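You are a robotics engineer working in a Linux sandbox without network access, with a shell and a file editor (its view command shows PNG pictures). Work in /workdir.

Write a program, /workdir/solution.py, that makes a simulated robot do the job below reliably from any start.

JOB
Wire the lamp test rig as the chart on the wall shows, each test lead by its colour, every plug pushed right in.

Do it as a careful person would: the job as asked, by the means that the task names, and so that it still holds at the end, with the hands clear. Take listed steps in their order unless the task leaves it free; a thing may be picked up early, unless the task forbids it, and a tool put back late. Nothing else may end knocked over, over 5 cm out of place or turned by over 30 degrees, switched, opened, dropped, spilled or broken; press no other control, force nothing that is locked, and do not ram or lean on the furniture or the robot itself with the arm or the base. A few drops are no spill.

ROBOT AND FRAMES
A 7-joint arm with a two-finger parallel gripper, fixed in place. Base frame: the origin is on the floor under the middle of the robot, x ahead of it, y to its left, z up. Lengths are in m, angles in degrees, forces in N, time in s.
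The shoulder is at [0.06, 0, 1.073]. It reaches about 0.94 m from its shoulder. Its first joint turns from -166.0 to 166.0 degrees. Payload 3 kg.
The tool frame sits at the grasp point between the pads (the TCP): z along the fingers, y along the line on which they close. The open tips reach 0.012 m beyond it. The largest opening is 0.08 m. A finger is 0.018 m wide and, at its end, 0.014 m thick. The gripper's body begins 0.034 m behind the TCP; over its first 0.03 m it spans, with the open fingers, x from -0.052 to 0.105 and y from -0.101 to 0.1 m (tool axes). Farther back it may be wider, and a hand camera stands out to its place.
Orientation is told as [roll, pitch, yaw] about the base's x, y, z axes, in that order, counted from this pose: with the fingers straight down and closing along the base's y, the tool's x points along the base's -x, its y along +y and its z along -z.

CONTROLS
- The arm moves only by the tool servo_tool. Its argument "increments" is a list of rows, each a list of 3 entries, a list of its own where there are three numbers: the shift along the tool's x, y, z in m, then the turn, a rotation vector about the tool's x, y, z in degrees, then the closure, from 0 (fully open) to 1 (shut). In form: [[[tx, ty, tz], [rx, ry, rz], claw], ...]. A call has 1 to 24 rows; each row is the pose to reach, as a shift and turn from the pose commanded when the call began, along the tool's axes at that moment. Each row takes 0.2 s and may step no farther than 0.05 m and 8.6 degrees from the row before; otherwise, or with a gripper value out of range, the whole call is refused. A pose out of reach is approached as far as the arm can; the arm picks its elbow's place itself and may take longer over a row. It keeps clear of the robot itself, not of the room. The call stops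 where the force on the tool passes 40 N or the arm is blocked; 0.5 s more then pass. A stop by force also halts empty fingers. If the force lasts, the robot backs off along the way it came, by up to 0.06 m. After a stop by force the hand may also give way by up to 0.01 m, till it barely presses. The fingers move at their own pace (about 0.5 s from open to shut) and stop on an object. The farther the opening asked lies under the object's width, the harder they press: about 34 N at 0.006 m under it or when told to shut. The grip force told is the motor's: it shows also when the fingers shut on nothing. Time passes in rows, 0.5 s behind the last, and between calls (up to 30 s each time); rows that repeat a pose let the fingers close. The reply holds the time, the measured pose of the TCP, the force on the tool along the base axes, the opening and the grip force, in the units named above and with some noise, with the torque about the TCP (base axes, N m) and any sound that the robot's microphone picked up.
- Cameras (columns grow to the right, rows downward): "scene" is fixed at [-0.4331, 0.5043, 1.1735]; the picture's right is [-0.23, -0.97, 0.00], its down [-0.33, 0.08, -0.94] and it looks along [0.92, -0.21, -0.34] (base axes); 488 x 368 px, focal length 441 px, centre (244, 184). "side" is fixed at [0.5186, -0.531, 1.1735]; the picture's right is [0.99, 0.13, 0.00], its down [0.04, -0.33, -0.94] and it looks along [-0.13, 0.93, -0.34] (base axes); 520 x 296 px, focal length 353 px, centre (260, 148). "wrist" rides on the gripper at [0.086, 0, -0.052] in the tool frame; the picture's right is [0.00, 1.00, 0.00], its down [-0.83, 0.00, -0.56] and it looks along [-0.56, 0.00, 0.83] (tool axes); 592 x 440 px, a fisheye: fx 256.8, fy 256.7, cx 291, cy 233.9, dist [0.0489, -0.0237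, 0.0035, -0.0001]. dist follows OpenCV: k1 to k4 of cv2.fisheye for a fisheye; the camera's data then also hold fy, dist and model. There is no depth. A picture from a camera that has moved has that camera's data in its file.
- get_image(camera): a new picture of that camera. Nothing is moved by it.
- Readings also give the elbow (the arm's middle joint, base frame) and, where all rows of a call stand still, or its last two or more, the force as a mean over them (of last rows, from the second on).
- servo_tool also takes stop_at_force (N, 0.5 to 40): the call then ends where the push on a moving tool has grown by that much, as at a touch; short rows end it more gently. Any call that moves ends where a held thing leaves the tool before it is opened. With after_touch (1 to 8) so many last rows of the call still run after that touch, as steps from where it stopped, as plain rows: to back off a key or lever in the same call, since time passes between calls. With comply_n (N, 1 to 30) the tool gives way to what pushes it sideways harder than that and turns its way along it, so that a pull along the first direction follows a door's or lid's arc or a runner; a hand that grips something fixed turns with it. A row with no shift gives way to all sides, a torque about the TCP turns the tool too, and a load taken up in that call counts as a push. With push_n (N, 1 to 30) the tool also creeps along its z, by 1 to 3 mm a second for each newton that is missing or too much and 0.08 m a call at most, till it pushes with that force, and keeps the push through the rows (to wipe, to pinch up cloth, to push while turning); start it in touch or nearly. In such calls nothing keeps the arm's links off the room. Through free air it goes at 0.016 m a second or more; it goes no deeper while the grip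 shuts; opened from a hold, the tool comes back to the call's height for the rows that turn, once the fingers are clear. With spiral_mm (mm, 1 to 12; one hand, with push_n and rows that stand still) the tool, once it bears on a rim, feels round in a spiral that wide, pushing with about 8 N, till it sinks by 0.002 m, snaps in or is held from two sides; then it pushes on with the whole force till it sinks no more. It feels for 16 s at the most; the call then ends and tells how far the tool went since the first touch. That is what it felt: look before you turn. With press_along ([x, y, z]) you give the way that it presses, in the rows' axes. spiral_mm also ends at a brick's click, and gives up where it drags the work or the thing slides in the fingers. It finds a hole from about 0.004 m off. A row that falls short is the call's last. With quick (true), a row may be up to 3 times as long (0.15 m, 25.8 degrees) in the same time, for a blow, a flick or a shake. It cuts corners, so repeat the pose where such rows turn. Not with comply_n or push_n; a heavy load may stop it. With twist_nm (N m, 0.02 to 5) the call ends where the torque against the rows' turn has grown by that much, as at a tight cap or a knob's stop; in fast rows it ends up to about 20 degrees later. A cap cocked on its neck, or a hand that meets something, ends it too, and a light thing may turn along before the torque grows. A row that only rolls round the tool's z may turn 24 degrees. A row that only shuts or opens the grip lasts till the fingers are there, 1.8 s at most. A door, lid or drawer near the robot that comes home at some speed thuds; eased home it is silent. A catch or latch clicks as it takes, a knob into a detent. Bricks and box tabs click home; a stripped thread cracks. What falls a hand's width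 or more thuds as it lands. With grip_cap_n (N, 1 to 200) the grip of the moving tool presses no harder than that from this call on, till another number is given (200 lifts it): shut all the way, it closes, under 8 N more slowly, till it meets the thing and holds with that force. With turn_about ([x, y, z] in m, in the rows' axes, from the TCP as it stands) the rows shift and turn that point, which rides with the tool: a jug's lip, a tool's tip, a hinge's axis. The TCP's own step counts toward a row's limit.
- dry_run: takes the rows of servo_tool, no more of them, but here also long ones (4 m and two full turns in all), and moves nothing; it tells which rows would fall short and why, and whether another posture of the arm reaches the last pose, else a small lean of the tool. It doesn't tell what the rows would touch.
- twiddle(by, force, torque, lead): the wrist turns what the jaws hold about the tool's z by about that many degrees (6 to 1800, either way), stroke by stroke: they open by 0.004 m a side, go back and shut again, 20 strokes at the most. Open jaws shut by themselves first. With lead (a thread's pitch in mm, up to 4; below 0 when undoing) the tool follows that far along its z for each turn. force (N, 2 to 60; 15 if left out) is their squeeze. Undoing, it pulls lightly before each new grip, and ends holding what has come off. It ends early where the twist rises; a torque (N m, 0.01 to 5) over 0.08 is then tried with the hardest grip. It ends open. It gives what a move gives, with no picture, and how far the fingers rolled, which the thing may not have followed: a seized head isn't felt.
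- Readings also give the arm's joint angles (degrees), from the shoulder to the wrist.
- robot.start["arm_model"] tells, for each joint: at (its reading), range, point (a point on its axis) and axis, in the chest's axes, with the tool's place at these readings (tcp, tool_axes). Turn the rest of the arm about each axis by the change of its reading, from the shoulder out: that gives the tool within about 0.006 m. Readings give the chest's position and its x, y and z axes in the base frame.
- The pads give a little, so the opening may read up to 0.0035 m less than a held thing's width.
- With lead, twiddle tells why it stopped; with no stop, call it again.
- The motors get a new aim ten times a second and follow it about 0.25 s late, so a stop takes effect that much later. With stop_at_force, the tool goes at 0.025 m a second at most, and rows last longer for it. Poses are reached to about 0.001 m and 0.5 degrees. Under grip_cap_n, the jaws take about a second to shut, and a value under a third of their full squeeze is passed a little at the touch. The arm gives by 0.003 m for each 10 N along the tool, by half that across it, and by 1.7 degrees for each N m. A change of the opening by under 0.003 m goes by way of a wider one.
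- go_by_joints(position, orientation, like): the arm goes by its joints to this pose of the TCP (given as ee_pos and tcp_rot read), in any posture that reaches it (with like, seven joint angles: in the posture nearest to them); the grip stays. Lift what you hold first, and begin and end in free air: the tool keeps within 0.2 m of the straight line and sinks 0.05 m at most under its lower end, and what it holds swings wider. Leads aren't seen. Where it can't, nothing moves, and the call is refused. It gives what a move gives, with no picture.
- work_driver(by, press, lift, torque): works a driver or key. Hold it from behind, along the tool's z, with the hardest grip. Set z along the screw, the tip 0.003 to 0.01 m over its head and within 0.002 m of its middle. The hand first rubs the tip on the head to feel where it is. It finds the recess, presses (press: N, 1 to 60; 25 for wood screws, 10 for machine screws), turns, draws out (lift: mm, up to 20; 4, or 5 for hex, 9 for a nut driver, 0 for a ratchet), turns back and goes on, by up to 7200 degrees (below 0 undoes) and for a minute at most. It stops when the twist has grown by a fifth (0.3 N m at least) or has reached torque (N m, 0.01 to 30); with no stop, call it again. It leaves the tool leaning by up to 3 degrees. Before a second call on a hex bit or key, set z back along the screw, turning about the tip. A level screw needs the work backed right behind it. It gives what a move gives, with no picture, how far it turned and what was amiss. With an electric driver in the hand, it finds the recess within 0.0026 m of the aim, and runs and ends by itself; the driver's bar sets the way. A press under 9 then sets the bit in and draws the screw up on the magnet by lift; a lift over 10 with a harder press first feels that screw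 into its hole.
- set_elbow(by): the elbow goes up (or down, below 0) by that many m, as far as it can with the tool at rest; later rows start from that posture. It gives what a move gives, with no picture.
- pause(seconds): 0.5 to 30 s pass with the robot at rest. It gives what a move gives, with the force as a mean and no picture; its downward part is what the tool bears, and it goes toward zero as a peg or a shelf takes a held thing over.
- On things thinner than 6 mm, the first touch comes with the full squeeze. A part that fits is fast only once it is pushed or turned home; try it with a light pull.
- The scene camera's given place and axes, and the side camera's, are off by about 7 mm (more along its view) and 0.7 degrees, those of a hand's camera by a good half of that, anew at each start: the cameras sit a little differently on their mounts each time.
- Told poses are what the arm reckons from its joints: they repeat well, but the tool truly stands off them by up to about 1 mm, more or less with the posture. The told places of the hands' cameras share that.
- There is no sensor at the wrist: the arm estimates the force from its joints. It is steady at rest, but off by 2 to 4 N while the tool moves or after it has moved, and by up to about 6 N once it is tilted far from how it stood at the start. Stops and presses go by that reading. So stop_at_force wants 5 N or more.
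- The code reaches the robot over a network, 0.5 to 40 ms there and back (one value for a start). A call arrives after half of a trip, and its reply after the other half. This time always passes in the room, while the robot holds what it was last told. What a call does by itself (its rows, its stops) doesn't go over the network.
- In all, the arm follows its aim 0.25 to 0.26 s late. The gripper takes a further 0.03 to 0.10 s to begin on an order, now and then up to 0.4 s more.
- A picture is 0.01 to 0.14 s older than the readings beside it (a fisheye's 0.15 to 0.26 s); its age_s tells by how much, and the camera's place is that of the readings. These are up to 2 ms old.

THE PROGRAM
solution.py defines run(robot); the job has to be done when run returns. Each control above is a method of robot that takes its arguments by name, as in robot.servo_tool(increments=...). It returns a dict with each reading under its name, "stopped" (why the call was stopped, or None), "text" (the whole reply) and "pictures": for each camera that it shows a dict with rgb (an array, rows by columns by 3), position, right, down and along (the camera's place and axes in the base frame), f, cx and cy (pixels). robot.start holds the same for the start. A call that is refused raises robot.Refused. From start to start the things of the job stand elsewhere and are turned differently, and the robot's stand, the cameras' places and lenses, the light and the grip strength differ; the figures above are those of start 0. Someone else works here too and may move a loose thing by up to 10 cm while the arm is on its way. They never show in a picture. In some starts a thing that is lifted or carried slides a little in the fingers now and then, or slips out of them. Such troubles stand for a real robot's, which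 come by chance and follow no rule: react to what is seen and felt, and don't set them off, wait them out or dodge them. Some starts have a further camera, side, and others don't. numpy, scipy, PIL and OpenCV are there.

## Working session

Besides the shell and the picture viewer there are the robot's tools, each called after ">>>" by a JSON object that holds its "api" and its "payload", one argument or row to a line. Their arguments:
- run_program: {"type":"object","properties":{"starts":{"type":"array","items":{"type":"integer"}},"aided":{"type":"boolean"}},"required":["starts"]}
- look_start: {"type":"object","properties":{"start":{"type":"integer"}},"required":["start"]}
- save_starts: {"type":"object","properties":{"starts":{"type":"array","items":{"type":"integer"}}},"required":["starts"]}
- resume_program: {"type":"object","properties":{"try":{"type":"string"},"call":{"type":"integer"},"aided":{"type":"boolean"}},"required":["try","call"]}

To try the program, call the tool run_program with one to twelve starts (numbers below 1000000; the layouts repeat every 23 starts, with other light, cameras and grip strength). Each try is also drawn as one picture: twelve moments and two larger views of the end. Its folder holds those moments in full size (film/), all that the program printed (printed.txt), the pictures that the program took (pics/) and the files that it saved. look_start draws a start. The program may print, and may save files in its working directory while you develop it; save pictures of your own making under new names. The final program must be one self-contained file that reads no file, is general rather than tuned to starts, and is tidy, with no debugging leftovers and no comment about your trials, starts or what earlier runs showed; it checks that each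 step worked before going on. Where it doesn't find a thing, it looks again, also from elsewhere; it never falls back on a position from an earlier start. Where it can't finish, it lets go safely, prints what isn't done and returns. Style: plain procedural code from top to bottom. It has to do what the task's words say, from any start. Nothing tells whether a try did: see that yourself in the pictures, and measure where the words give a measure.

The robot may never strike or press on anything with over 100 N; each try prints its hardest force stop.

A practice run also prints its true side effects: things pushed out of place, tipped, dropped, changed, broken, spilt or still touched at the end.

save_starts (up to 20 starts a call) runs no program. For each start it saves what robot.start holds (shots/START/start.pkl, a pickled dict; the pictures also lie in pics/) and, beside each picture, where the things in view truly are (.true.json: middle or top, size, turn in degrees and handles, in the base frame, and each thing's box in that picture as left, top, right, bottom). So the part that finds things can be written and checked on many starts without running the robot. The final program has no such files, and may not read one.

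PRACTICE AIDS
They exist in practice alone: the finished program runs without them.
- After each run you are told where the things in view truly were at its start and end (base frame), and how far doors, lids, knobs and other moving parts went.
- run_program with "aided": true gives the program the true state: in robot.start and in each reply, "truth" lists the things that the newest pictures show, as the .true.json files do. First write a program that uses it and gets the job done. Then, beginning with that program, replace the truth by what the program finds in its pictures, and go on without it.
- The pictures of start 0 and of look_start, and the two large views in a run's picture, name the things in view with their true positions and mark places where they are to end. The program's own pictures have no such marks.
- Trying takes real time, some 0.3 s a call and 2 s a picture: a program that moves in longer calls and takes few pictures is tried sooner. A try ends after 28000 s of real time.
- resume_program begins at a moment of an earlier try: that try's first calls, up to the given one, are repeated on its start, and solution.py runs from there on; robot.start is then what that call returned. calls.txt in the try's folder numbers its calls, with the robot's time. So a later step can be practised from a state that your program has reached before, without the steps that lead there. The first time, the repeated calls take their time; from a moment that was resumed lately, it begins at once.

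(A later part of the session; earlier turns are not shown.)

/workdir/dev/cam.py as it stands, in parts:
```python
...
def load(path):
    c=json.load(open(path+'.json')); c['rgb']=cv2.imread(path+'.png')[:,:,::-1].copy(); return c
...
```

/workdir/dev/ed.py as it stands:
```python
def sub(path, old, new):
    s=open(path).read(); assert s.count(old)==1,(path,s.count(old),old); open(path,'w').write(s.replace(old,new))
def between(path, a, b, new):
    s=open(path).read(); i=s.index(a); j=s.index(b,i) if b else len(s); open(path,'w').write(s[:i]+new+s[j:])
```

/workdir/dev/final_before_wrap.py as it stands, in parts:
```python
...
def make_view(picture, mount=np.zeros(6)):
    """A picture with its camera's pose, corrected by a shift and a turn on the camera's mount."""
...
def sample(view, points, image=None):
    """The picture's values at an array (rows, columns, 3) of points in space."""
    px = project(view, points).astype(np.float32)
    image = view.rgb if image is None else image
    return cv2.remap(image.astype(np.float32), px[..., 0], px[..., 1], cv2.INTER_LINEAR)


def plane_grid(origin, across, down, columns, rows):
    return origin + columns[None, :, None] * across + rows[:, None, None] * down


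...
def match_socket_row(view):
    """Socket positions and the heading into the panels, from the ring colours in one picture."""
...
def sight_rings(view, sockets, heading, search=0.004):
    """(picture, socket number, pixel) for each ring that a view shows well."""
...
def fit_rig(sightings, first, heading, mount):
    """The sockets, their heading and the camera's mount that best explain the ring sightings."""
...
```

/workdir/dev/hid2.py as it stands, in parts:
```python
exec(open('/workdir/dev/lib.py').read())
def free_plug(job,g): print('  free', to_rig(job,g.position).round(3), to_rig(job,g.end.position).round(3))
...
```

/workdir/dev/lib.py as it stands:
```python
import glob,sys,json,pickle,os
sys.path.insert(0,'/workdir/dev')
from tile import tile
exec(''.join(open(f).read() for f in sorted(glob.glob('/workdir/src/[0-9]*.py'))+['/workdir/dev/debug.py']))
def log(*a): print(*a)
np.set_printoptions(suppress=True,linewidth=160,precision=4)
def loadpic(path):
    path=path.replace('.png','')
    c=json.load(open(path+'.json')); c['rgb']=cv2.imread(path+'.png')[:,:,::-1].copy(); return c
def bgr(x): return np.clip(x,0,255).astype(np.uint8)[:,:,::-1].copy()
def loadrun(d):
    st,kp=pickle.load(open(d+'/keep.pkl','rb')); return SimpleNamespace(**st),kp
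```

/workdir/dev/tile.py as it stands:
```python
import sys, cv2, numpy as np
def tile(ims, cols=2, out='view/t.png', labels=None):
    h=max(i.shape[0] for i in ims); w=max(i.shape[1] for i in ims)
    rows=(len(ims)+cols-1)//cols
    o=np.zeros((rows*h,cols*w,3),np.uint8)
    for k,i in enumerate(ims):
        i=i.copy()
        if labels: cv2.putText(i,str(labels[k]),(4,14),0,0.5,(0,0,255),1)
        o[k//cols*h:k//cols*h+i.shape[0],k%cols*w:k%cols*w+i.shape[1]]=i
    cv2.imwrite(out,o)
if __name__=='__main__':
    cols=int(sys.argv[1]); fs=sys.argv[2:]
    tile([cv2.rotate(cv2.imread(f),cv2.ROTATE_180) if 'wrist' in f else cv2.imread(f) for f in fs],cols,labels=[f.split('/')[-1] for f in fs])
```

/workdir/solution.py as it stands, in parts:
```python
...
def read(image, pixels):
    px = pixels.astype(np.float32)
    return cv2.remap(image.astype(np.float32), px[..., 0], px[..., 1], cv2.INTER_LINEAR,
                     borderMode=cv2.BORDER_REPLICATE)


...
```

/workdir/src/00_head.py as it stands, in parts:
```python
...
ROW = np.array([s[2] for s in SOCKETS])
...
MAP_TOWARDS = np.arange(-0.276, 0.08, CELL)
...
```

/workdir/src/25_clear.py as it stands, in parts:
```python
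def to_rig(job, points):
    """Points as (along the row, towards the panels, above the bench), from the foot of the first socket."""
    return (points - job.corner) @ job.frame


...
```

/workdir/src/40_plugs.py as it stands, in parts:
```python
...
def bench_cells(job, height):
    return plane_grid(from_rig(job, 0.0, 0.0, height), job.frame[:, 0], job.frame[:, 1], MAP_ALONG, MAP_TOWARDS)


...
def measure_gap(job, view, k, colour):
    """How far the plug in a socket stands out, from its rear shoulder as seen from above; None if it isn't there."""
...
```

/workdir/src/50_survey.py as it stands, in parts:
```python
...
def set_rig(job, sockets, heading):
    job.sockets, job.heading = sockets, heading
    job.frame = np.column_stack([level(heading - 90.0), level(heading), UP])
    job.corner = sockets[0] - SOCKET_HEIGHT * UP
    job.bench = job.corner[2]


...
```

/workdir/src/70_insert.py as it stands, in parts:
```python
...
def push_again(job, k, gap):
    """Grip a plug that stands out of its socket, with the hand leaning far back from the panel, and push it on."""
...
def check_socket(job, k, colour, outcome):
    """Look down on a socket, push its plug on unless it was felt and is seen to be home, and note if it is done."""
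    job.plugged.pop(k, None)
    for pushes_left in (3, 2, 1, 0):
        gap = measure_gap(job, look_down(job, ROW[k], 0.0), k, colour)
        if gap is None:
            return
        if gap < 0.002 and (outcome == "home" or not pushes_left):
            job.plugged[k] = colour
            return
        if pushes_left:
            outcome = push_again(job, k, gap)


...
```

View /workdir/runs/022_start110/film.png

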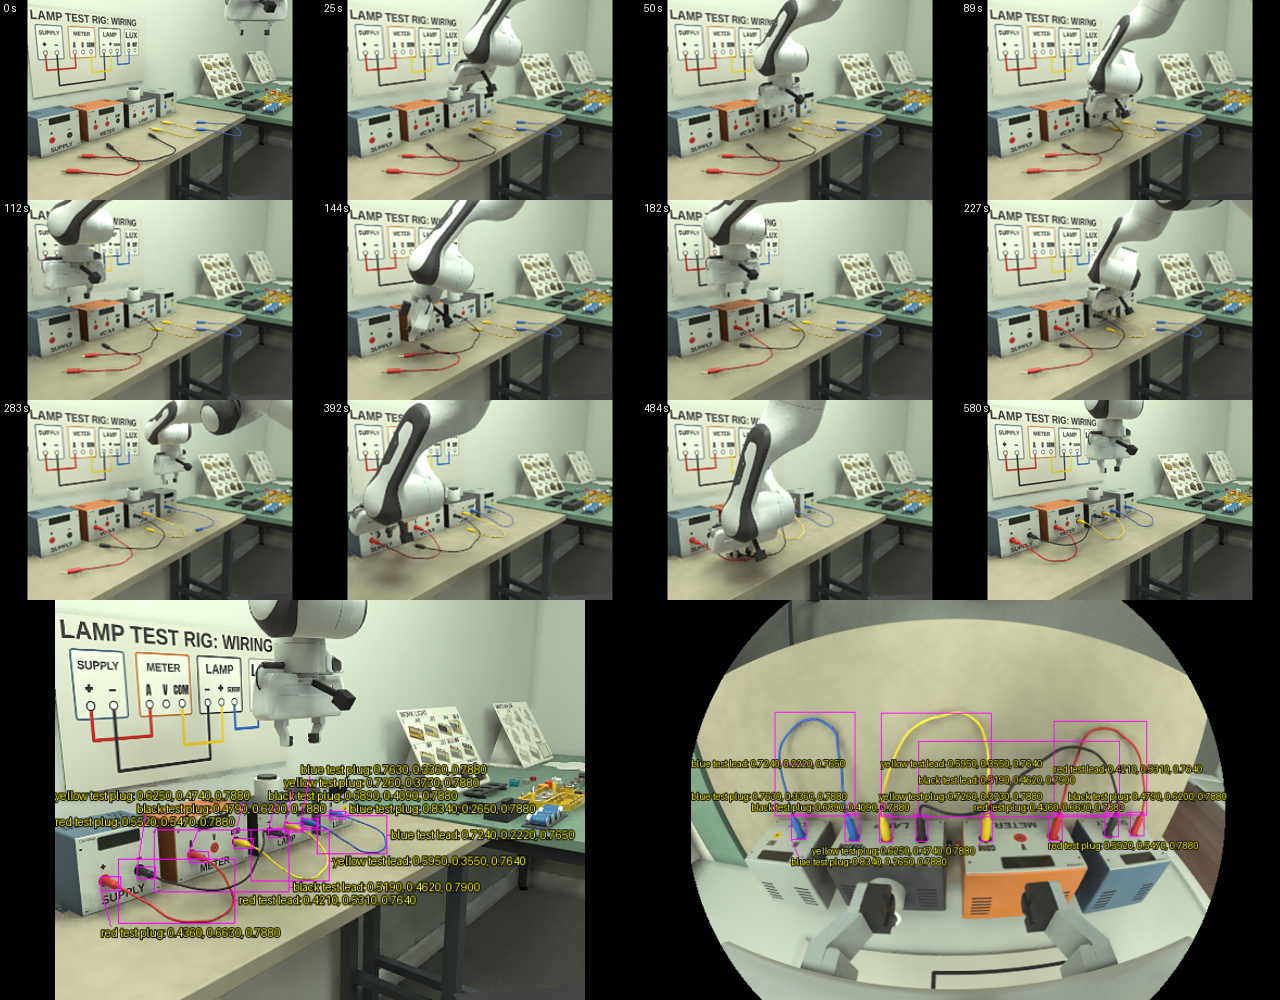

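```bash
cd /workdir; for d in runs/022_start*; do echo -n "$(basename $d): printed=[$(cat $d/printed.txt | tr '\n' ' ')] pics=$(ls $d/pics/*.png | wc -l); "; done; echo; ls runs/022_start110/pics | tail -4; ls runs/022_start110/film | tail -4; cmp solution.py runs/022_start110/solution.py && echo same
```

```text
022_start103: printed=[] pics=64; 022_start104: printed=[] pics=69; 022_start105: printed=[] pics=69; 022_start106: printed=[] pics=65; 022_start107: printed=[] pics=63; 022_start108: printed=[] pics=65; 022_start109: printed=[] pics=66; 022_start110: printed=[] pics=69; 022_start111: printed=[] pics=66; 022_start112: printed=[] pics=67; 022_start113: printed=[] pics=65; 022_start114: printed=[] pics=65; 
470_wrist.json
470_wrist.png
473_wrist.json
473_wrist.png
08_283s.png
09_392s.png
10_484s.png
11_580s.png
same
```

>>> {"api": "run_program", "payload": {
  "starts": [230000,345001,460002,575003,690004,805005,920006,23007,46008,69009,92010]
}}

```text
start 230000: the program ran to its end; ended at 588 s after 436 calls; force stops 0; side effects: none; picture: runs/023_start230000/film.png
truly, at the start (base frame, m): red test lead middle [0.136, 0.529, 0.742]; red test plug middle [0.234, 0.603, 0.746], turned -77.0 degrees; red test plug middle [0.256, 0.505, 0.746], turned -77.0 degrees; black test lead middle [0.308, 0.335, 0.743]; black test plug middle [0.314, 0.498, 0.746], turned -45.0 degrees; black test plug middle [0.433, 0.377, 0.746], turned -45.0 degrees; yellow test lead middle [0.356, 0.168, 0.742]; yellow test plug middle [0.354, 0.29, 0.747], turned -23.0 degrees; yellow test plug middle [0.446, 0.251, 0.746], turned -23.0 degrees; blue test lead middle [0.457, 0.042, 0.741]; blue test plug middle [0.541, 0.13, 0.746], turned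 -68.0 degrees; blue test plug middle [0.579, 0.038, 0.746], turned -68.0 degrees
truly, at the end (base frame, m): red test lead middle [0.28, 0.459, 0.764]; red test plug middle [0.295, 0.592, 0.788], turned -46.0 degrees; red test plug middle [0.41, 0.477, 0.788], turned -45.0 degrees; black test lead middle [0.379, 0.37, 0.763]; black test plug middle [0.337, 0.549, 0.788], turned -45.0 degrees; black test plug middle [0.548, 0.339, 0.788], turned -45.0 degrees; yellow test lead middle [0.461, 0.276, 0.764]; yellow test plug middle [0.484, 0.403, 0.788], turned -46.0 degrees; yellow test plug middle [0.585, 0.302, 0.788], turned -45.0 degrees; blue test lead middle [0.58, 0.154, 0.764]; blue test plug middle [0.622, 0.265, 0.788], turned -45.0 degrees; blue test plug middle [0.692, 0.194, 0.788], turned -44.0 degrees

start 345001: the program ran to its end; ended at 608 s after 452 calls; force stops 0; side effects: none; picture: runs/023_start345001/film.png
truly, at the start (base frame, m): red test lead middle [0.176, 0.368, 0.743]; red test plug middle [0.214, 0.483, 0.747], turned -43.0 degrees; red test plug middle [0.289, 0.419, 0.747], turned -43.0 degrees; black test lead middle [0.24, 0.421, 0.742]; black test plug middle [0.268, 0.567, 0.746], turned -46.0 degrees; black test plug middle [0.387, 0.446, 0.746], turned -46.0 degrees; yellow test lead middle [0.335, 0.283, 0.742]; yellow test plug middle [0.44, 0.345, 0.746], turned -84.0 degrees; yellow test plug middle [0.451, 0.246, 0.746], turned -84.0 degrees; blue test lead middle [0.589, 0.084, 0.742]; blue test plug middle [0.629, 0.2, 0.746], turned -43.0 degrees; blue test plug middle [0.702, 0.131, 0.746], turned -43.0 degrees
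truly, at the end (base frame, m): red test lead middle [0.245, 0.495, 0.763]; red test plug middle [0.26, 0.627, 0.788], turned -45.0 degrees; red test plug middle [0.375, 0.512, 0.788], turned -45.0 degrees; black test lead middle [0.335, 0.41, 0.769]; black test plug middle [0.302, 0.585, 0.788], turned -45.0 degrees; black test plug middle [0.513, 0.374, 0.788], turned -45.0 degrees; yellow test lead middle [0.423, 0.314, 0.763]; yellow test plug middle [0.448, 0.438, 0.788], turned -45.0 degrees; yellow test plug middle [0.549, 0.337, 0.788], turned -45.0 degrees; blue test lead middle [0.544, 0.189, 0.764]; blue test plug middle [0.586, 0.3, 0.788], turned -45.0 degrees; blue test plug middle [0.657, 0.23, 0.788], turned -44.0 degrees

start 460002: the program ran to its end; ended at 607 s after 432 calls; force stops 0; side effects: none; picture: runs/023_start460002/film.png
truly, at the start (base frame, m): red test lead middle [0.261, 0.446, 0.742]; red test plug middle [0.32, 0.553, 0.746], turned -53.0 degrees; red test plug middle [0.38, 0.473, 0.746], turned -53.0 degrees; black test lead middle [0.405, 0.232, 0.742]; black test plug middle [0.414, 0.38, 0.746], turned -38.0 degrees; black test plug middle [0.547, 0.275, 0.746], turned -38.0 degrees; yellow test lead middle [0.573, 0.08, 0.742]; yellow test plug middle [0.554, 0.201, 0.746], turned -15.0 degrees; yellow test plug middle [0.651, 0.175, 0.746], turned -15.0 degrees; blue test lead middle [0.595, -0.058, 0.735]; blue test plug middle [0.604, 0.064, 0.747], turned -28.0 degrees; blue test plug middle [0.69, 0.016, 0.746], turned -29.0 degrees
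truly, at the end (base frame, m): red test lead middle [0.385, 0.425, 0.764]; red test plug middle [0.401, 0.557, 0.788], turned -46.0 degrees; red test plug middle [0.516, 0.441, 0.788], turned -45.0 degrees; black test lead middle [0.481, 0.34, 0.759]; black test plug middle [0.443, 0.514, 0.788], turned -45.0 degrees; black test plug middle [0.654, 0.303, 0.788], turned -45.0 degrees; yellow test lead middle [0.565, 0.243, 0.763]; yellow test plug middle [0.59, 0.368, 0.788], turned -45.0 degrees; yellow test plug middle [0.691, 0.266, 0.788], turned -44.0 degrees; blue test lead middle [0.688, 0.116, 0.764]; blue test plug middle [0.728, 0.23, 0.788], turned -45.0 degrees; blue test plug middle [0.798, 0.159, 0.788], turned -45.0 degrees

start 575003: the program ran to its end; ended at 548 s after 405 calls; force stops 0; side effects: none; picture: runs/023_start575003/film.png
truly, at the start (base frame, m): red test lead middle [0.225, 0.374, 0.743]; red test plug middle [0.317, 0.451, 0.747], turned -71.0 degrees; red test plug middle [0.345, 0.369, 0.747], turned -71.0 degrees; black test lead middle [0.298, 0.385, 0.742]; black test plug middle [0.371, 0.512, 0.746], turned -67.0 degrees; black test plug middle [0.447, 0.359, 0.746], turned -65.0 degrees; yellow test lead middle [0.517, 0.155, 0.742]; yellow test plug middle [0.53, 0.276, 0.746], turned -30.0 degrees; yellow test plug middle [0.616, 0.225, 0.746], turned -30.0 degrees; blue test lead middle [0.611, -0.004, 0.742]; blue test plug middle [0.63, 0.116, 0.746], turned -33.0 degrees; blue test plug middle [0.713, 0.062, 0.746], turned -33.0 degrees
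truly, at the end (base frame, m): red test lead middle [0.351, 0.459, 0.763]; red test plug middle [0.366, 0.592, 0.788], turned -45.0 degrees; red test plug middle [0.481, 0.477, 0.788], turned -45.0 degrees; black test lead middle [0.442, 0.375, 0.768]; black test plug middle [0.408, 0.549, 0.788], turned -45.0 degrees; black test plug middle [0.619, 0.339, 0.788], turned -45.0 degrees; yellow test lead middle [0.531, 0.276, 0.764]; yellow test plug middle [0.554, 0.403, 0.788], turned -45.0 degrees; yellow test plug middle [0.655, 0.302, 0.788], turned -45.0 degrees; blue test lead middle [0.653, 0.151, 0.764]; blue test plug middle [0.692, 0.265, 0.788], turned -45.0 degrees; blue test plug middle [0.763, 0.194, 0.788], turned -45.0 degrees

start 690004: the program ran to its end; ended at 578 s after 425 calls; force stops 0; side effects: none; picture: runs/023_start690004/film.png
truly, at the start (base frame, m): red test lead middle [0.186, 0.537, 0.741]; red test plug middle [0.254, 0.638, 0.746], turned -58.0 degrees; red test plug middle [0.307, 0.555, 0.746], turned -58.0 degrees; black test lead middle [0.368, 0.457, 0.742]; black test plug middle [0.377, 0.605, 0.746], turned -38.0 degrees; black test plug middle [0.511, 0.5, 0.746], turned -38.0 degrees; yellow test lead middle [0.464, 0.27, 0.742]; yellow test plug middle [0.485, 0.391, 0.746], turned -34.0 degrees; yellow test plug middle [0.568, 0.335, 0.746], turned -34.0 degrees; blue test lead middle [0.676, 0.193, 0.742]; blue test plug middle [0.702, 0.312, 0.746], turned -37.0 degrees; blue test plug middle [0.782, 0.253, 0.746], turned -37.0 degrees
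truly, at the end (base frame, m): red test lead middle [0.348, 0.603, 0.764]; red test plug middle [0.366, 0.733, 0.788], turned -45.0 degrees; red test plug middle [0.481, 0.618, 0.788], turned -45.0 degrees; black test lead middle [0.444, 0.519, 0.759]; black test plug middle [0.408, 0.691, 0.788], turned -45.0 degrees; black test plug middle [0.619, 0.48, 0.788], turned -45.0 degrees; yellow test lead middle [0.531, 0.418, 0.764]; yellow test plug middle [0.554, 0.544, 0.788], turned -45.0 degrees; yellow test plug middle [0.655, 0.443, 0.788], turned -45.0 degrees; blue test lead middle [0.65, 0.295, 0.764]; blue test plug middle [0.692, 0.406, 0.788], turned -45.0 degrees; blue test plug middle [0.763, 0.336, 0.788], turned -44.0 degrees

start 805005: the program ran to its end; ended at 543 s after 397 calls; force stops 0; side effects: none; picture: runs/023_start805005/film.png
truly, at the start (base frame, m): red test lead middle [0.13, 0.498, 0.742]; red test plug middle [0.207, 0.593, 0.746], turned -63.0 degrees; red test plug middle [0.252, 0.504, 0.746], turned -63.0 degrees; black test lead middle [0.277, 0.305, 0.742]; black test plug middle [0.325, 0.446, 0.746], turned -53.0 degrees; black test plug middle [0.427, 0.309, 0.746], turned -54.0 degrees; yellow test lead middle [0.394, 0.207, 0.743]; yellow test plug middle [0.366, 0.332, 0.747], turned -10.0 degrees; yellow test plug middle [0.479, 0.298, 0.746], turned -18.0 degrees; blue test lead middle [0.537, 0.096, 0.742]; blue test plug middle [0.508, 0.214, 0.746], turned -10.0 degrees; blue test plug middle [0.606, 0.197, 0.746], turned -10.0 degrees
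truly, at the end (base frame, m): red test lead middle [0.28, 0.46, 0.764]; red test plug middle [0.295, 0.592, 0.788], turned -45.0 degrees; red test plug middle [0.41, 0.477, 0.788], turned -45.0 degrees; black test lead middle [0.375, 0.376, 0.76]; black test plug middle [0.337, 0.549, 0.788], turned -45.0 degrees; black test plug middle [0.548, 0.339, 0.788], turned -45.0 degrees; yellow test lead middle [0.46, 0.277, 0.764]; yellow test plug middle [0.484, 0.403, 0.788], turned -45.0 degrees; yellow test plug middle [0.585, 0.302, 0.788], turned -45.0 degrees; blue test lead middle [0.581, 0.152, 0.764]; blue test plug middle [0.621, 0.265, 0.788], turned -46.0 degrees; blue test plug middle [0.692, 0.194, 0.788], turned -45.0 degrees

start 920006: the program ran to its end; ended at 599 s after 446 calls; force stops 0; side effects: none; picture: runs/023_start920006/film.png
truly, at the start (base frame, m): red test lead middle [0.327, 0.39, 0.742]; red test plug middle [0.419, 0.47, 0.746], turned -73.0 degrees; red test plug middle [0.448, 0.375, 0.746], turned -73.0 degrees; black test lead middle [0.471, 0.24, 0.742]; black test plug middle [0.528, 0.377, 0.746], turned -57.0 degrees; black test plug middle [0.62, 0.234, 0.746], turned -57.0 degrees; yellow test lead middle [0.376, 0.215, 0.742]; yellow test plug middle [0.469, 0.294, 0.747], turned -73.0 degrees; yellow test plug middle [0.497, 0.199, 0.747], turned -74.0 degrees; blue test lead middle [0.566, 0.033, 0.742]; blue test plug middle [0.608, 0.148, 0.746], turned -44.0 degrees; blue test plug middle [0.679, 0.079, 0.746], turned -44.0 degrees
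truly, at the end (base frame, m): red test lead middle [0.384, 0.426, 0.764]; red test plug middle [0.401, 0.556, 0.788], turned -45.0 degrees; red test plug middle [0.516, 0.441, 0.788], turned -45.0 degrees; black test lead middle [0.505, 0.332, 0.777]; black test plug middle [0.443, 0.514, 0.788], turned -45.0 degrees; black test plug middle [0.654, 0.303, 0.788], turned -44.0 degrees; yellow test lead middle [0.564, 0.245, 0.764]; yellow test plug middle [0.59, 0.368, 0.788], turned -45.0 degrees; yellow test plug middle [0.691, 0.266, 0.788], turned -45.0 degrees; blue test lead middle [0.688, 0.117, 0.764]; blue test plug middle [0.728, 0.23, 0.788], turned -45.0 degrees; blue test plug middle [0.798, 0.159, 0.788], turned -45.0 degrees

start 23007: the program ran to its end; ended at 577 s after 430 calls; force stops 0; side effects: none; picture: runs/023_start23007/film.png
truly, at the start (base frame, m): red test lead middle [0.306, 0.532, 0.742]; red test plug middle [0.353, 0.645, 0.746], turned -46.0 degrees; red test plug middle [0.422, 0.572, 0.746], turned -46.0 degrees; black test lead middle [0.42, 0.41, 0.742]; black test plug middle [0.5, 0.536, 0.746], turned -68.0 degrees; black test plug middle [0.565, 0.379, 0.746], turned -68.0 degrees; yellow test lead middle [0.55, 0.251, 0.742]; yellow test plug middle [0.618, 0.353, 0.746], turned -58.0 degrees; yellow test plug middle [0.671, 0.268, 0.746], turned -58.0 degrees; blue test lead middle [0.679, 0.196, 0.742]; blue test plug middle [0.769, 0.279, 0.746], turned -71.0 degrees; blue test plug middle [0.801, 0.185, 0.746], turned -71.0 degrees
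truly, at the end (base frame, m): red test lead middle [0.421, 0.531, 0.764]; red test plug middle [0.436, 0.662, 0.788], turned -45.0 degrees; red test plug middle [0.551, 0.547, 0.788], turned -45.0 degrees; black test lead middle [0.513, 0.446, 0.767]; black test plug middle [0.479, 0.62, 0.788], turned -45.0 degrees; black test plug middle [0.689, 0.409, 0.788], turned -45.0 degrees; yellow test lead middle [0.6, 0.349, 0.763]; yellow test plug middle [0.625, 0.474, 0.788], turned -45.0 degrees; yellow test plug middle [0.726, 0.373, 0.788], turned -45.0 degrees; blue test lead middle [0.721, 0.225, 0.764]; blue test plug middle [0.763, 0.336, 0.788], turned -45.0 degrees; blue test plug middle [0.834, 0.265, 0.788], turned -44.0 degrees

start 46008: the program ran to its end; ended at 565 s after 416 calls; force stops 0; side effects: none; picture: runs/023_start46008/film.png
truly, at the start (base frame, m): red test lead middle [0.281, 0.415, 0.743]; red test plug middle [0.378, 0.49, 0.746], turned -76.0 degrees; red test plug middle [0.401, 0.393, 0.747], turned -78.0 degrees; black test lead middle [0.41, 0.315, 0.742]; black test plug middle [0.443, 0.46, 0.746], turned -48.0 degrees; black test plug middle [0.557, 0.334, 0.746], turned -48.0 degrees; yellow test lead middle [0.481, 0.152, 0.742]; yellow test plug middle [0.551, 0.253, 0.746], turned -59.0 degrees; yellow test plug middle [0.603, 0.167, 0.746], turned -58.0 degrees; blue test lead middle [0.58, 0.125, 0.743]; blue test plug middle [0.676, 0.201, 0.746], turned -76.0 degrees; blue test plug middle [0.701, 0.104, 0.746], turned -76.0 degrees
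truly, at the end (base frame, m): red test lead middle [0.349, 0.462, 0.764]; red test plug middle [0.365, 0.592, 0.788], turned -45.0 degrees; red test plug middle [0.481, 0.477, 0.788], turned -45.0 degrees; black test lead middle [0.444, 0.378, 0.759]; black test plug middle [0.408, 0.549, 0.788], turned -45.0 degrees; black test plug middle [0.619, 0.339, 0.788], turned -45.0 degrees; yellow test lead middle [0.529, 0.279, 0.763]; yellow test plug middle [0.554, 0.403, 0.788], turned -45.0 degrees; yellow test plug middle [0.655, 0.302, 0.788], turned -44.0 degrees; blue test lead middle [0.65, 0.154, 0.764]; blue test plug middle [0.692, 0.265, 0.788], turned -45.0 degrees; blue test plug middle [0.763, 0.194, 0.788], turned -44.0 degrees

start 69009: the program ran to its end; ended at 543 s after 402 calls; force stops 0; side effects: none; picture: runs/023_start69009/film.png
truly, at the start (base frame, m): red test lead middle [0.238, 0.425, 0.742]; red test plug middle [0.281, 0.539, 0.746], turned -44.0 degrees; red test plug middle [0.352, 0.47, 0.746], turned -44.0 degrees; black test lead middle [0.341, 0.421, 0.743]; black test plug middle [0.36, 0.569, 0.746], turned -42.0 degrees; black test plug middle [0.486, 0.455, 0.746], turned -42.0 degrees; yellow test lead middle [0.404, 0.242, 0.741]; yellow test plug middle [0.467, 0.347, 0.746], turned -55.0 degrees; yellow test plug middle [0.524, 0.266, 0.746], turned -55.0 degrees; blue test lead middle [0.579, 0.209, 0.742]; blue test plug middle [0.684, 0.273, 0.746], turned -83.0 degrees; blue test plug middle [0.696, 0.173, 0.746], turned -83.0 degrees
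truly, at the end (base frame, m): red test lead middle [0.382, 0.5, 0.764]; red test plug middle [0.401, 0.627, 0.788], turned -45.0 degrees; red test plug middle [0.516, 0.512, 0.788], turned -45.0 degrees; black test lead middle [0.481, 0.411, 0.759]; black test plug middle [0.443, 0.585, 0.788], turned -45.0 degrees; black test plug middle [0.654, 0.374, 0.788], turned -45.0 degrees; yellow test lead middle [0.568, 0.311, 0.763]; yellow test plug middle [0.59, 0.438, 0.788], turned -45.0 degrees; yellow test plug middle [0.691, 0.337, 0.788], turned -45.0 degrees; blue test lead middle [0.685, 0.19, 0.764]; blue test plug middle [0.728, 0.3, 0.788], turned -45.0 degrees; blue test plug middle [0.798, 0.23, 0.788], turned -44.0 degrees

start 92010: the program ran to its end; ended at 531 s after 405 calls; force stops 0; side effects: none; picture: runs/023_start92010/film.png
truly, at the start (base frame, m): red test lead middle [0.273, 0.387, 0.745]; red test plug middle [0.328, 0.494, 0.747], turned -49.0 degrees; red test plug middle [0.377, 0.436, 0.746], turned -39.0 degrees; black test lead middle [0.324, 0.395, 0.742]; black test plug middle [0.364, 0.537, 0.746], turned -51.0 degrees; black test plug middle [0.474, 0.407, 0.746], turned -51.0 degrees; yellow test lead middle [0.516, 0.278, 0.742]; yellow test plug middle [0.579, 0.383, 0.746], turned -55.0 degrees; yellow test plug middle [0.637, 0.301, 0.746], turned -55.0 degrees; blue test lead middle [0.614, 0.16, 0.742]; blue test plug middle [0.658, 0.274, 0.746], turned -45.0 degrees; blue test plug middle [0.728, 0.203, 0.746], turned -45.0 degrees
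truly, at the end (base frame, m): red test lead middle [0.351, 0.53, 0.763]; red test plug middle [0.365, 0.663, 0.788], turned -46.0 degrees; red test plug middle [0.481, 0.547, 0.788], turned -45.0 degrees; black test lead middle [0.441, 0.445, 0.77]; black test plug middle [0.408, 0.62, 0.788], turned -45.0 degrees; black test plug middle [0.619, 0.409, 0.788], turned -45.0 degrees; yellow test lead middle [0.529, 0.35, 0.763]; yellow test plug middle [0.554, 0.474, 0.788], turned -45.0 degrees; yellow test plug middle [0.655, 0.373, 0.788], turned -45.0 degrees; blue test lead middle [0.652, 0.223, 0.764]; blue test plug middle [0.692, 0.336, 0.788], turned -45.0 degrees; blue test plug middle [0.763, 0.265, 0.788], turned -45.0 degrees
```

```bash
cd /workdir && cat > dev/classify.py <<'E'
import sys,glob,json,numpy as np
for d in sys.argv[1:]:
    P=[json.load(open(f)) for f in sorted(glob.glob(d+'/pics/*_wrist.json'))]
    P=P[1:]
    s=''
    for p in P:
        z=p['position'][2]; al=np.array(p['along']); dn=np.array(p['down'])
        tz=0.83*al-0.56*dn; tx=-0.56*al-0.83*dn
        t=np.array(p['position'])-0.086*tx+0.052*tz
        tilt=np.degrees(np.arccos(np.clip(-tz[2]/np.linalg.norm(tz),-1,1))); h=t[2]-0.74
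        s+= 'O' if tilt<4 and h>0.185 else 'd' if tilt<4 and 0.16<h<0.185 else 'h' if tilt>10 and h<0.12 and abs(h-0.0795)<0.0012 and abs(tilt-23)<0.45 or (tilt>10 and abs(h-0.0796)<0.001 and abs(tilt-20)<0.4) else 'H' if tilt>10 and h<0.12 else '?'
    body=s[s.index('OO')+1:] if 'OO' in s else s
    steps=[x.replace('H','h') for x in body.split('O')[1:]]
    odd=[x for x in steps[:-1] if x not in('dhhd','dhhdd','d')]+([steps[-1]] if steps[-1] not in ('dhhd'+'d'*8,'dhhdd'+'d'*8) else [])
    print(d[9:].ljust(12),'picks',sum('h' in x for x in steps),'cable draws',steps.count('d'),'odd',odd,'printed',repr(open(d+'/printed.txt').read()[:60]) if '021' not in d else '')
E
python3 dev/classify.py runs/021_start75 runs/017_start47 runs/022_* runs/023_*; cmp solution.py runs/023_start92010/solution.py && echo final-unchanged
```

```text
start75      picks 8 cable draws 2 odd ['dhhhhdd'] printed 
start47      picks 9 cable draws 2 odd ['dhh'] printed 'plugged 8 picks 9 frees 2 helds 9 gaps 19 short 10 outcomes '
start103     picks 8 cable draws 1 odd [] printed ''
start104     picks 9 cable draws 1 odd ['dhh'] printed ''
start105     picks 8 cable draws 3 odd [] printed ''
start106     picks 8 cable draws 1 odd [] printed ''
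start107     picks 8 cable draws 0 odd [] printed ''
start108     picks 8 cable draws 1 odd [] printed ''
start109     picks 8 cable draws 2 odd [] printed ''
start110     picks 9 cable draws 1 odd ['dhd'] printed ''
start111     picks 8 cable draws 1 odd ['dhhddd'] printed ''
start112     picks 9 cable draws 0 odd ['dhh'] printed ''
start113     picks 8 cable draws 1 odd [] printed ''
start114     picks 8 cable draws 1 odd [] printed ''
start230000  picks 8 cable draws 1 odd ['dhhdddddddddddd'] printed ''
start23007   picks 8 cable draws 2 odd [] printed ''
start345001  picks 8 cable draws 2 odd [] printed ''
start460002  picks 8 cable draws 2 odd [] printed ''
start46008   picks 8 cable draws 1 odd [] printed ''
start575003  picks 8 cable draws 0 odd [] printed ''
start690004  picks 9 cable draws 0 odd ['dhd'] printed ''
start69009   picks 8 cable draws 1 odd [] printed ''
start805005  picks 8 cable draws 1 odd [] printed ''
start920006  picks 8 cable draws 2 odd [] printed ''
start92010   picks 8 cable draws 1 odd [] printed ''
final-unchanged
```

```bash
cd /workdir && cat > dev/oddpics.py <<'E'
import sys,glob,json,re,cv2,numpy as np
def seq(d):
    F=sorted(glob.glob(d+'/pics/*_wrist.json'))[1:]; s=''
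    for f in F:
        p=json.load(open(f)); al=np.array(p['along']); dn=np.array(p['down']); tz=0.83*al-0.56*dn; tx=-0.56*al-0.83*dn
        h=(np.array(p['position'])-0.086*tx+0.052*tz)[2]-0.74; tilt=np.degrees(np.arccos(np.clip(-tz[2]/np.linalg.norm(tz),-1,1)))
        s+='O' if tilt<4 and h>0.185 else 'd' if tilt<4 and h>0.16 else 'h' if h<0.12 else '?'
    return F,s
T=[]
def add(d,f,box=None):
    im=cv2.imread(f.replace('.json','.png'))
    im=im[60:380,76:516] if box is None else im[box[0]:box[1],box[2]:box[3]]
    im=cv2.resize(im,(330,240),interpolation=cv2.INTER_CUBIC); cv2.putText(im,d[14:]+' '+f.split('/')[-1][:3],(4,16),0,0.5,(255,0,255),1); T.append(im)
for d,pat,off in [('runs/022_start104','OdhhO',(3,4)),('runs/022_start112','OdhhO',(3,4)),('runs/022_start110','OdhdO',(2,3)),('runs/023_start690004','OdhdO',(2,3))]:
    F,s=seq(d); i=s.index(pat)
    for o in off: add(d,F[i+o])
    n=int(F[i+2].split('/')[-1][:3]); print(d,[F[i+k].split('/')[-1][:3] for k in range(5)])
d='runs/023_start230000'; F,s=seq(d); print([(f.split('/')[-1][:3],np.round(json.load(open(f))['position'][:2],2).tolist()) for f in F[-12:]])
for f in F[-12:-8]: add(d,f,(210,330,211,376))
cv2.imwrite('view/t.png',np.vstack([np.hstack(T[k:k+4]) for k in (0,4,8)]))
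E
python3 dev/oddpics.py
```

```text
runs/022_start104 ['238', '242', '245', '255', '266']
runs/022_start112 ['242', '245', '248', '260', '271']
runs/022_start110 ['097', '101', '104', '116', '120']
runs/023_start690004 ['096', '099', '103', '115', '119']
[('412', [0.23, 0.53]), ('430', [0.23, 0.53]), ('433', [0.23, 0.53]), ('436', [0.27, 0.49]), ('439', [0.35, 0.41]), ('442', [0.42, 0.34]), ('445', [0.48, 0.28]), ('448', [0.52, 0.24]), ('463', [0.52, 0.24]), ('475', [0.52, 0.24]), ('478', [0.56, 0.2]), ('482', [0.63, 0.13])]
```

View /workdir/view/t.png

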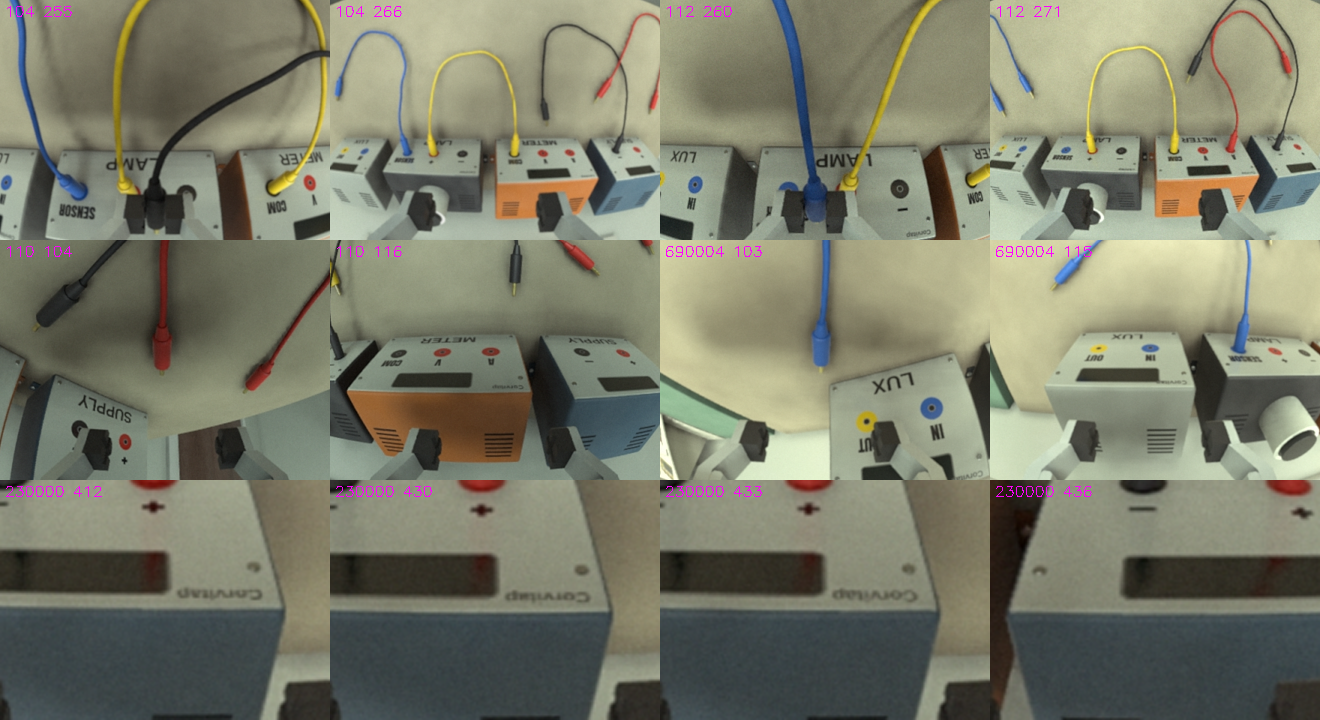

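```bash
cd /workdir && cat > dev/regap.py <<'E'
exec(open('/workdir/dev/lib.py').read())
def log(*a): print('   ',*a)
T=[]
for d,names,k,col in [('runs/023_start230000',None,6,'yellow'),('runs/022_start111',None,None,None)]:
    F=sorted(glob.glob(d+'/pics/*_wrist.json'))[1:]; P=[loadpic(f[:-5]) for f in F]
    job=SimpleNamespace(mount=np.zeros(6),reading={})
    set_rig(job,*match_socket_row(make_view(P[0]))); S=[]
    for p in P[1:9]:
        S+=sight_rings(make_view(p,job.mount),job.sockets,job.heading,0.009)
        so,he,job.mount,err=fit_rig(S,job.sockets[0],job.heading,job.mount); set_rig(job,so,he)
    v=make_view(P[9],job.mount)
    job.bench_rgb=np.median(sample(v,bench_cells(job,0.0)[(MAP_TOWARDS>-0.2)&(MAP_TOWARDS<-0.03),200:-200]),axis=(0,1))+6
    print(d,job.sockets[0],round(err,2)); cols={0:'red',1:'black',2:'red',4:'yellow',5:'black',6:'yellow',7:'blue',8:'blue'}; G={}
    for f,p in zip(F[10:],P[10:]):
        v=make_view(p,job.mount); a,t,h=to_rig(job,v.origin); kk=int(np.argmin(abs(ROW-a)))
        if abs(ROW[kk]-a)<0.006 and abs(t+0.096)<0.008 and 0.21<h<0.24 and kk in cols:
            log=lambda *a:None
            g=measure_gap(job,v,kk,cols[kk]); G.setdefault(kk,[]).append((f.split('/')[-1][:3],g and round(g*1000,1),v))
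    for kk,L in G.items():
        print('  ',kk,[(x[0],x[1] and float(x[1])) for x in L])
        if len(L)>3:
            for n,g,v in L:
                im=bgr(sample(v,plane_grid(job.sockets[kk],job.frame[:,0],-job.frame[:,1],np.arange(-.02,.02,.00025),np.arange(-.01,.06,.00025))))
                cv2.line(im,(0,168),(30,168),(255,0,255),1); cv2.putText(im,f'{n} {g}',(2,14),0,0.45,(255,0,255),1); T.append(im)
cv2.imwrite('view/t.png',np.hstack(T))
E
python3 dev/regap.py
```

```text
runs/023_start230000 [0.3002 0.5968 0.7875] 0.18
   1 [('084', 1.0), ('103', 0.8), ('436', 0.5)]
   6 [('145', 1.8), ('448', 2.0), ('463', 2.0), ('475', 1.8)]
   5 [('189', 1.0), ('445', 1.0)]
   2 [('232', 1.0), ('439', 0.8)]
   7 [('272', 0.8), ('478', 0.8)]
   4 [('314', 1.5), ('442', 1.3)]
   8 [('355', 1.0), ('482', 1.0)]
   0 [('412', 2.3), ('430', 0.5), ('433', 0.5)]
runs/022_start111 [0.4404 0.5265 0.7877] 0.18
   5 [('091', 0.5), ('461', 0.3)]
   4 [('139', 0.8), ('458', 0.8)]
   7 [('183', np.float64(0.0)), ('467', np.float64(0.0))]
   8 [('223', np.float64(0.0)), ('471', 0.3)]
   1 [('258', 15.8), ('274', 5.2), ('291', 0.5), ('452', 0.5)]
   6 [('330', 1.0), ('464', 1.3)]
   2 [('373', 0.3), ('455', np.float64(0.0))]
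   0 [('430', 4.5), ('446', -0.3), ('449', 0.3)]
```

View /workdir/view/t.png

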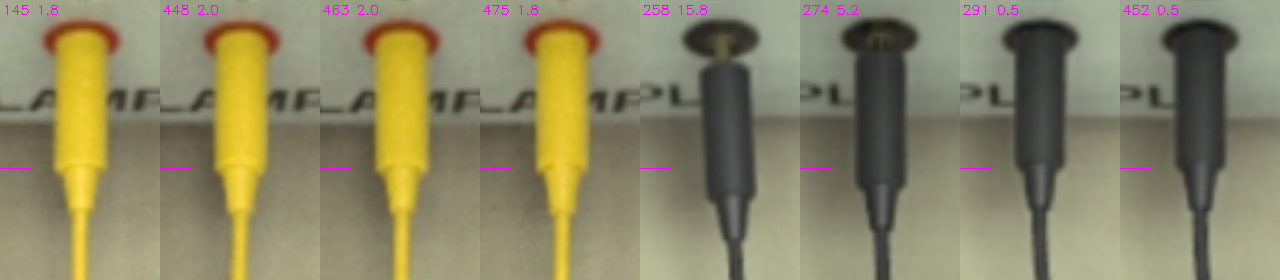

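```bash
cd /workdir && cp solution.py dev/final_v1.py && for f in runs/01[5-7]*/log.txt runs/021*/log.txt; do grep '^gap' $f | tail -8; done | awk '{k=$2" "$3; n[k]++; s[k]+=$4; if(!(k in m)||$4>m[k])m[k]=$4} END{for(k in n) printf "%s mean %.1f max %.1f; ",k,s[k]/n[k],m[k]}'; echo; python3 - <<'E'
exec(open('dev/ed.py').read())
sub('src/70_insert.py','''    job.plugged.pop(k, None)
    for pushes_left''','''    job.plugged.pop(k, None)
    gap_before = np.inf
    for pushes_left''')
sub('src/70_insert.py','''        if gap < 0.002 and (outcome == "home" or not pushes_left):
''','''        goes_no_further = gap_before - 0.0006 < gap < 0.0035
        if (gap < 0.002 or goes_no_further) and (outcome == "home" or not pushes_left):
''')
sub('src/70_insert.py','''            outcome = push_again(job, k, gap)
''','''            outcome, gap_before = push_again(job, k, gap), gap
''')
E
./build.sh final; diff dev/final_v1.py solution.py; python3 - <<'E'
from types import SimpleNamespace
M={}; exec(open('/workdir/solution.py').read(),M)
for first,gaps,outs in [('home',[.0005],[]),('home',[.0022,.0022],['home']),('partly',[.005,.003,.0003],['home','home']),('partly',[.006]*4,['home']*3),('home',[.003,.003,.003,.003],['blocked']*3),(None,[None],[])]:
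    g,o=iter(gaps),iter(outs); M['look_down']=lambda *a:None; M['measure_gap']=lambda *a:next(g); M['push_again']=lambda *a:next(o)
    job=SimpleNamespace(plugged={}); M['check_socket'](job,0,'red',first); print(first,gaps,'->',job.plugged,list(g),list(o))
E
```

```text
8 blue mean 0.4 max 1.3; 2 red mean 0.4 max 0.8; 7 blue mean 0.2 max 0.8; 5 black mean 0.4 max 1.0; 6 yellow mean 1.0 max 1.5; 4 yellow mean 0.8 max 1.3; 1 black mean 0.4 max 1.0; 0 red mean 0.4 max 1.3; 
991a992
>     gap_before = np.inf
996c997,998
<         if gap < 0.002 and (outcome == "home" or not pushes_left):
---
>         goes_no_further = gap_before - 0.0006 < gap < 0.0035
>         if (gap < 0.002 or goes_no_further) and (outcome == "home" or not pushes_left):
1000c1002
<             outcome = push_again(job, k, gap)
---
>             outcome, gap_before = push_again(job, k, gap), gap
home [0.0005] -> {0: 'red'} [] []
home [0.0022, 0.0022] -> {0: 'red'} [] []
partly [0.005, 0.003, 0.0003] -> {0: 'red'} [] []
partly [0.006, 0.006, 0.006, 0.006] -> {} [] []
home [0.003, 0.003, 0.003, 0.003] -> {0: 'red'} [] []
None [None] -> {} [] []
```

```bash
cd /workdir && python3 - <<'E'
exec(open('dev/ed.py').read())
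sub('src/70_insert.py','''        goes_no_further = gap_before - 0.0006 < gap < 0.0035
        if (gap < 0.002 or goes_no_further) and (outcome == "home" or not pushes_left):
''','''        goes_no_further = outcome == "home" and gap_before - 0.0006 < gap < 0.0035
        if goes_no_further or (gap < 0.002 and (outcome == "home" or not pushes_left)):
''')
E
./build.sh final; diff dev/final_v1.py solution.py; grep -c DEBUG solution.py; python3 -c "print([s%23 for s in [5521,18803,77431,140662,268119,333350,409877,521204,618946,702315,850060,999001]])"
```

```text
991a992
>     gap_before = np.inf
996c997,998
<         if gap < 0.002 and (outcome == "home" or not pushes_left):
---
>         goes_no_further = outcome == "home" and gap_before - 0.0006 < gap < 0.0035
>         if goes_no_further or (gap < 0.002 and (outcome == "home" or not pushes_left)):
1000c1002
<             outcome = push_again(job, k, gap)
---
>             outcome, gap_before = push_again(job, k, gap), gap
0
[1, 12, 13, 17, 8, 11, 17, 1, 16, 10, 3, 19]
```

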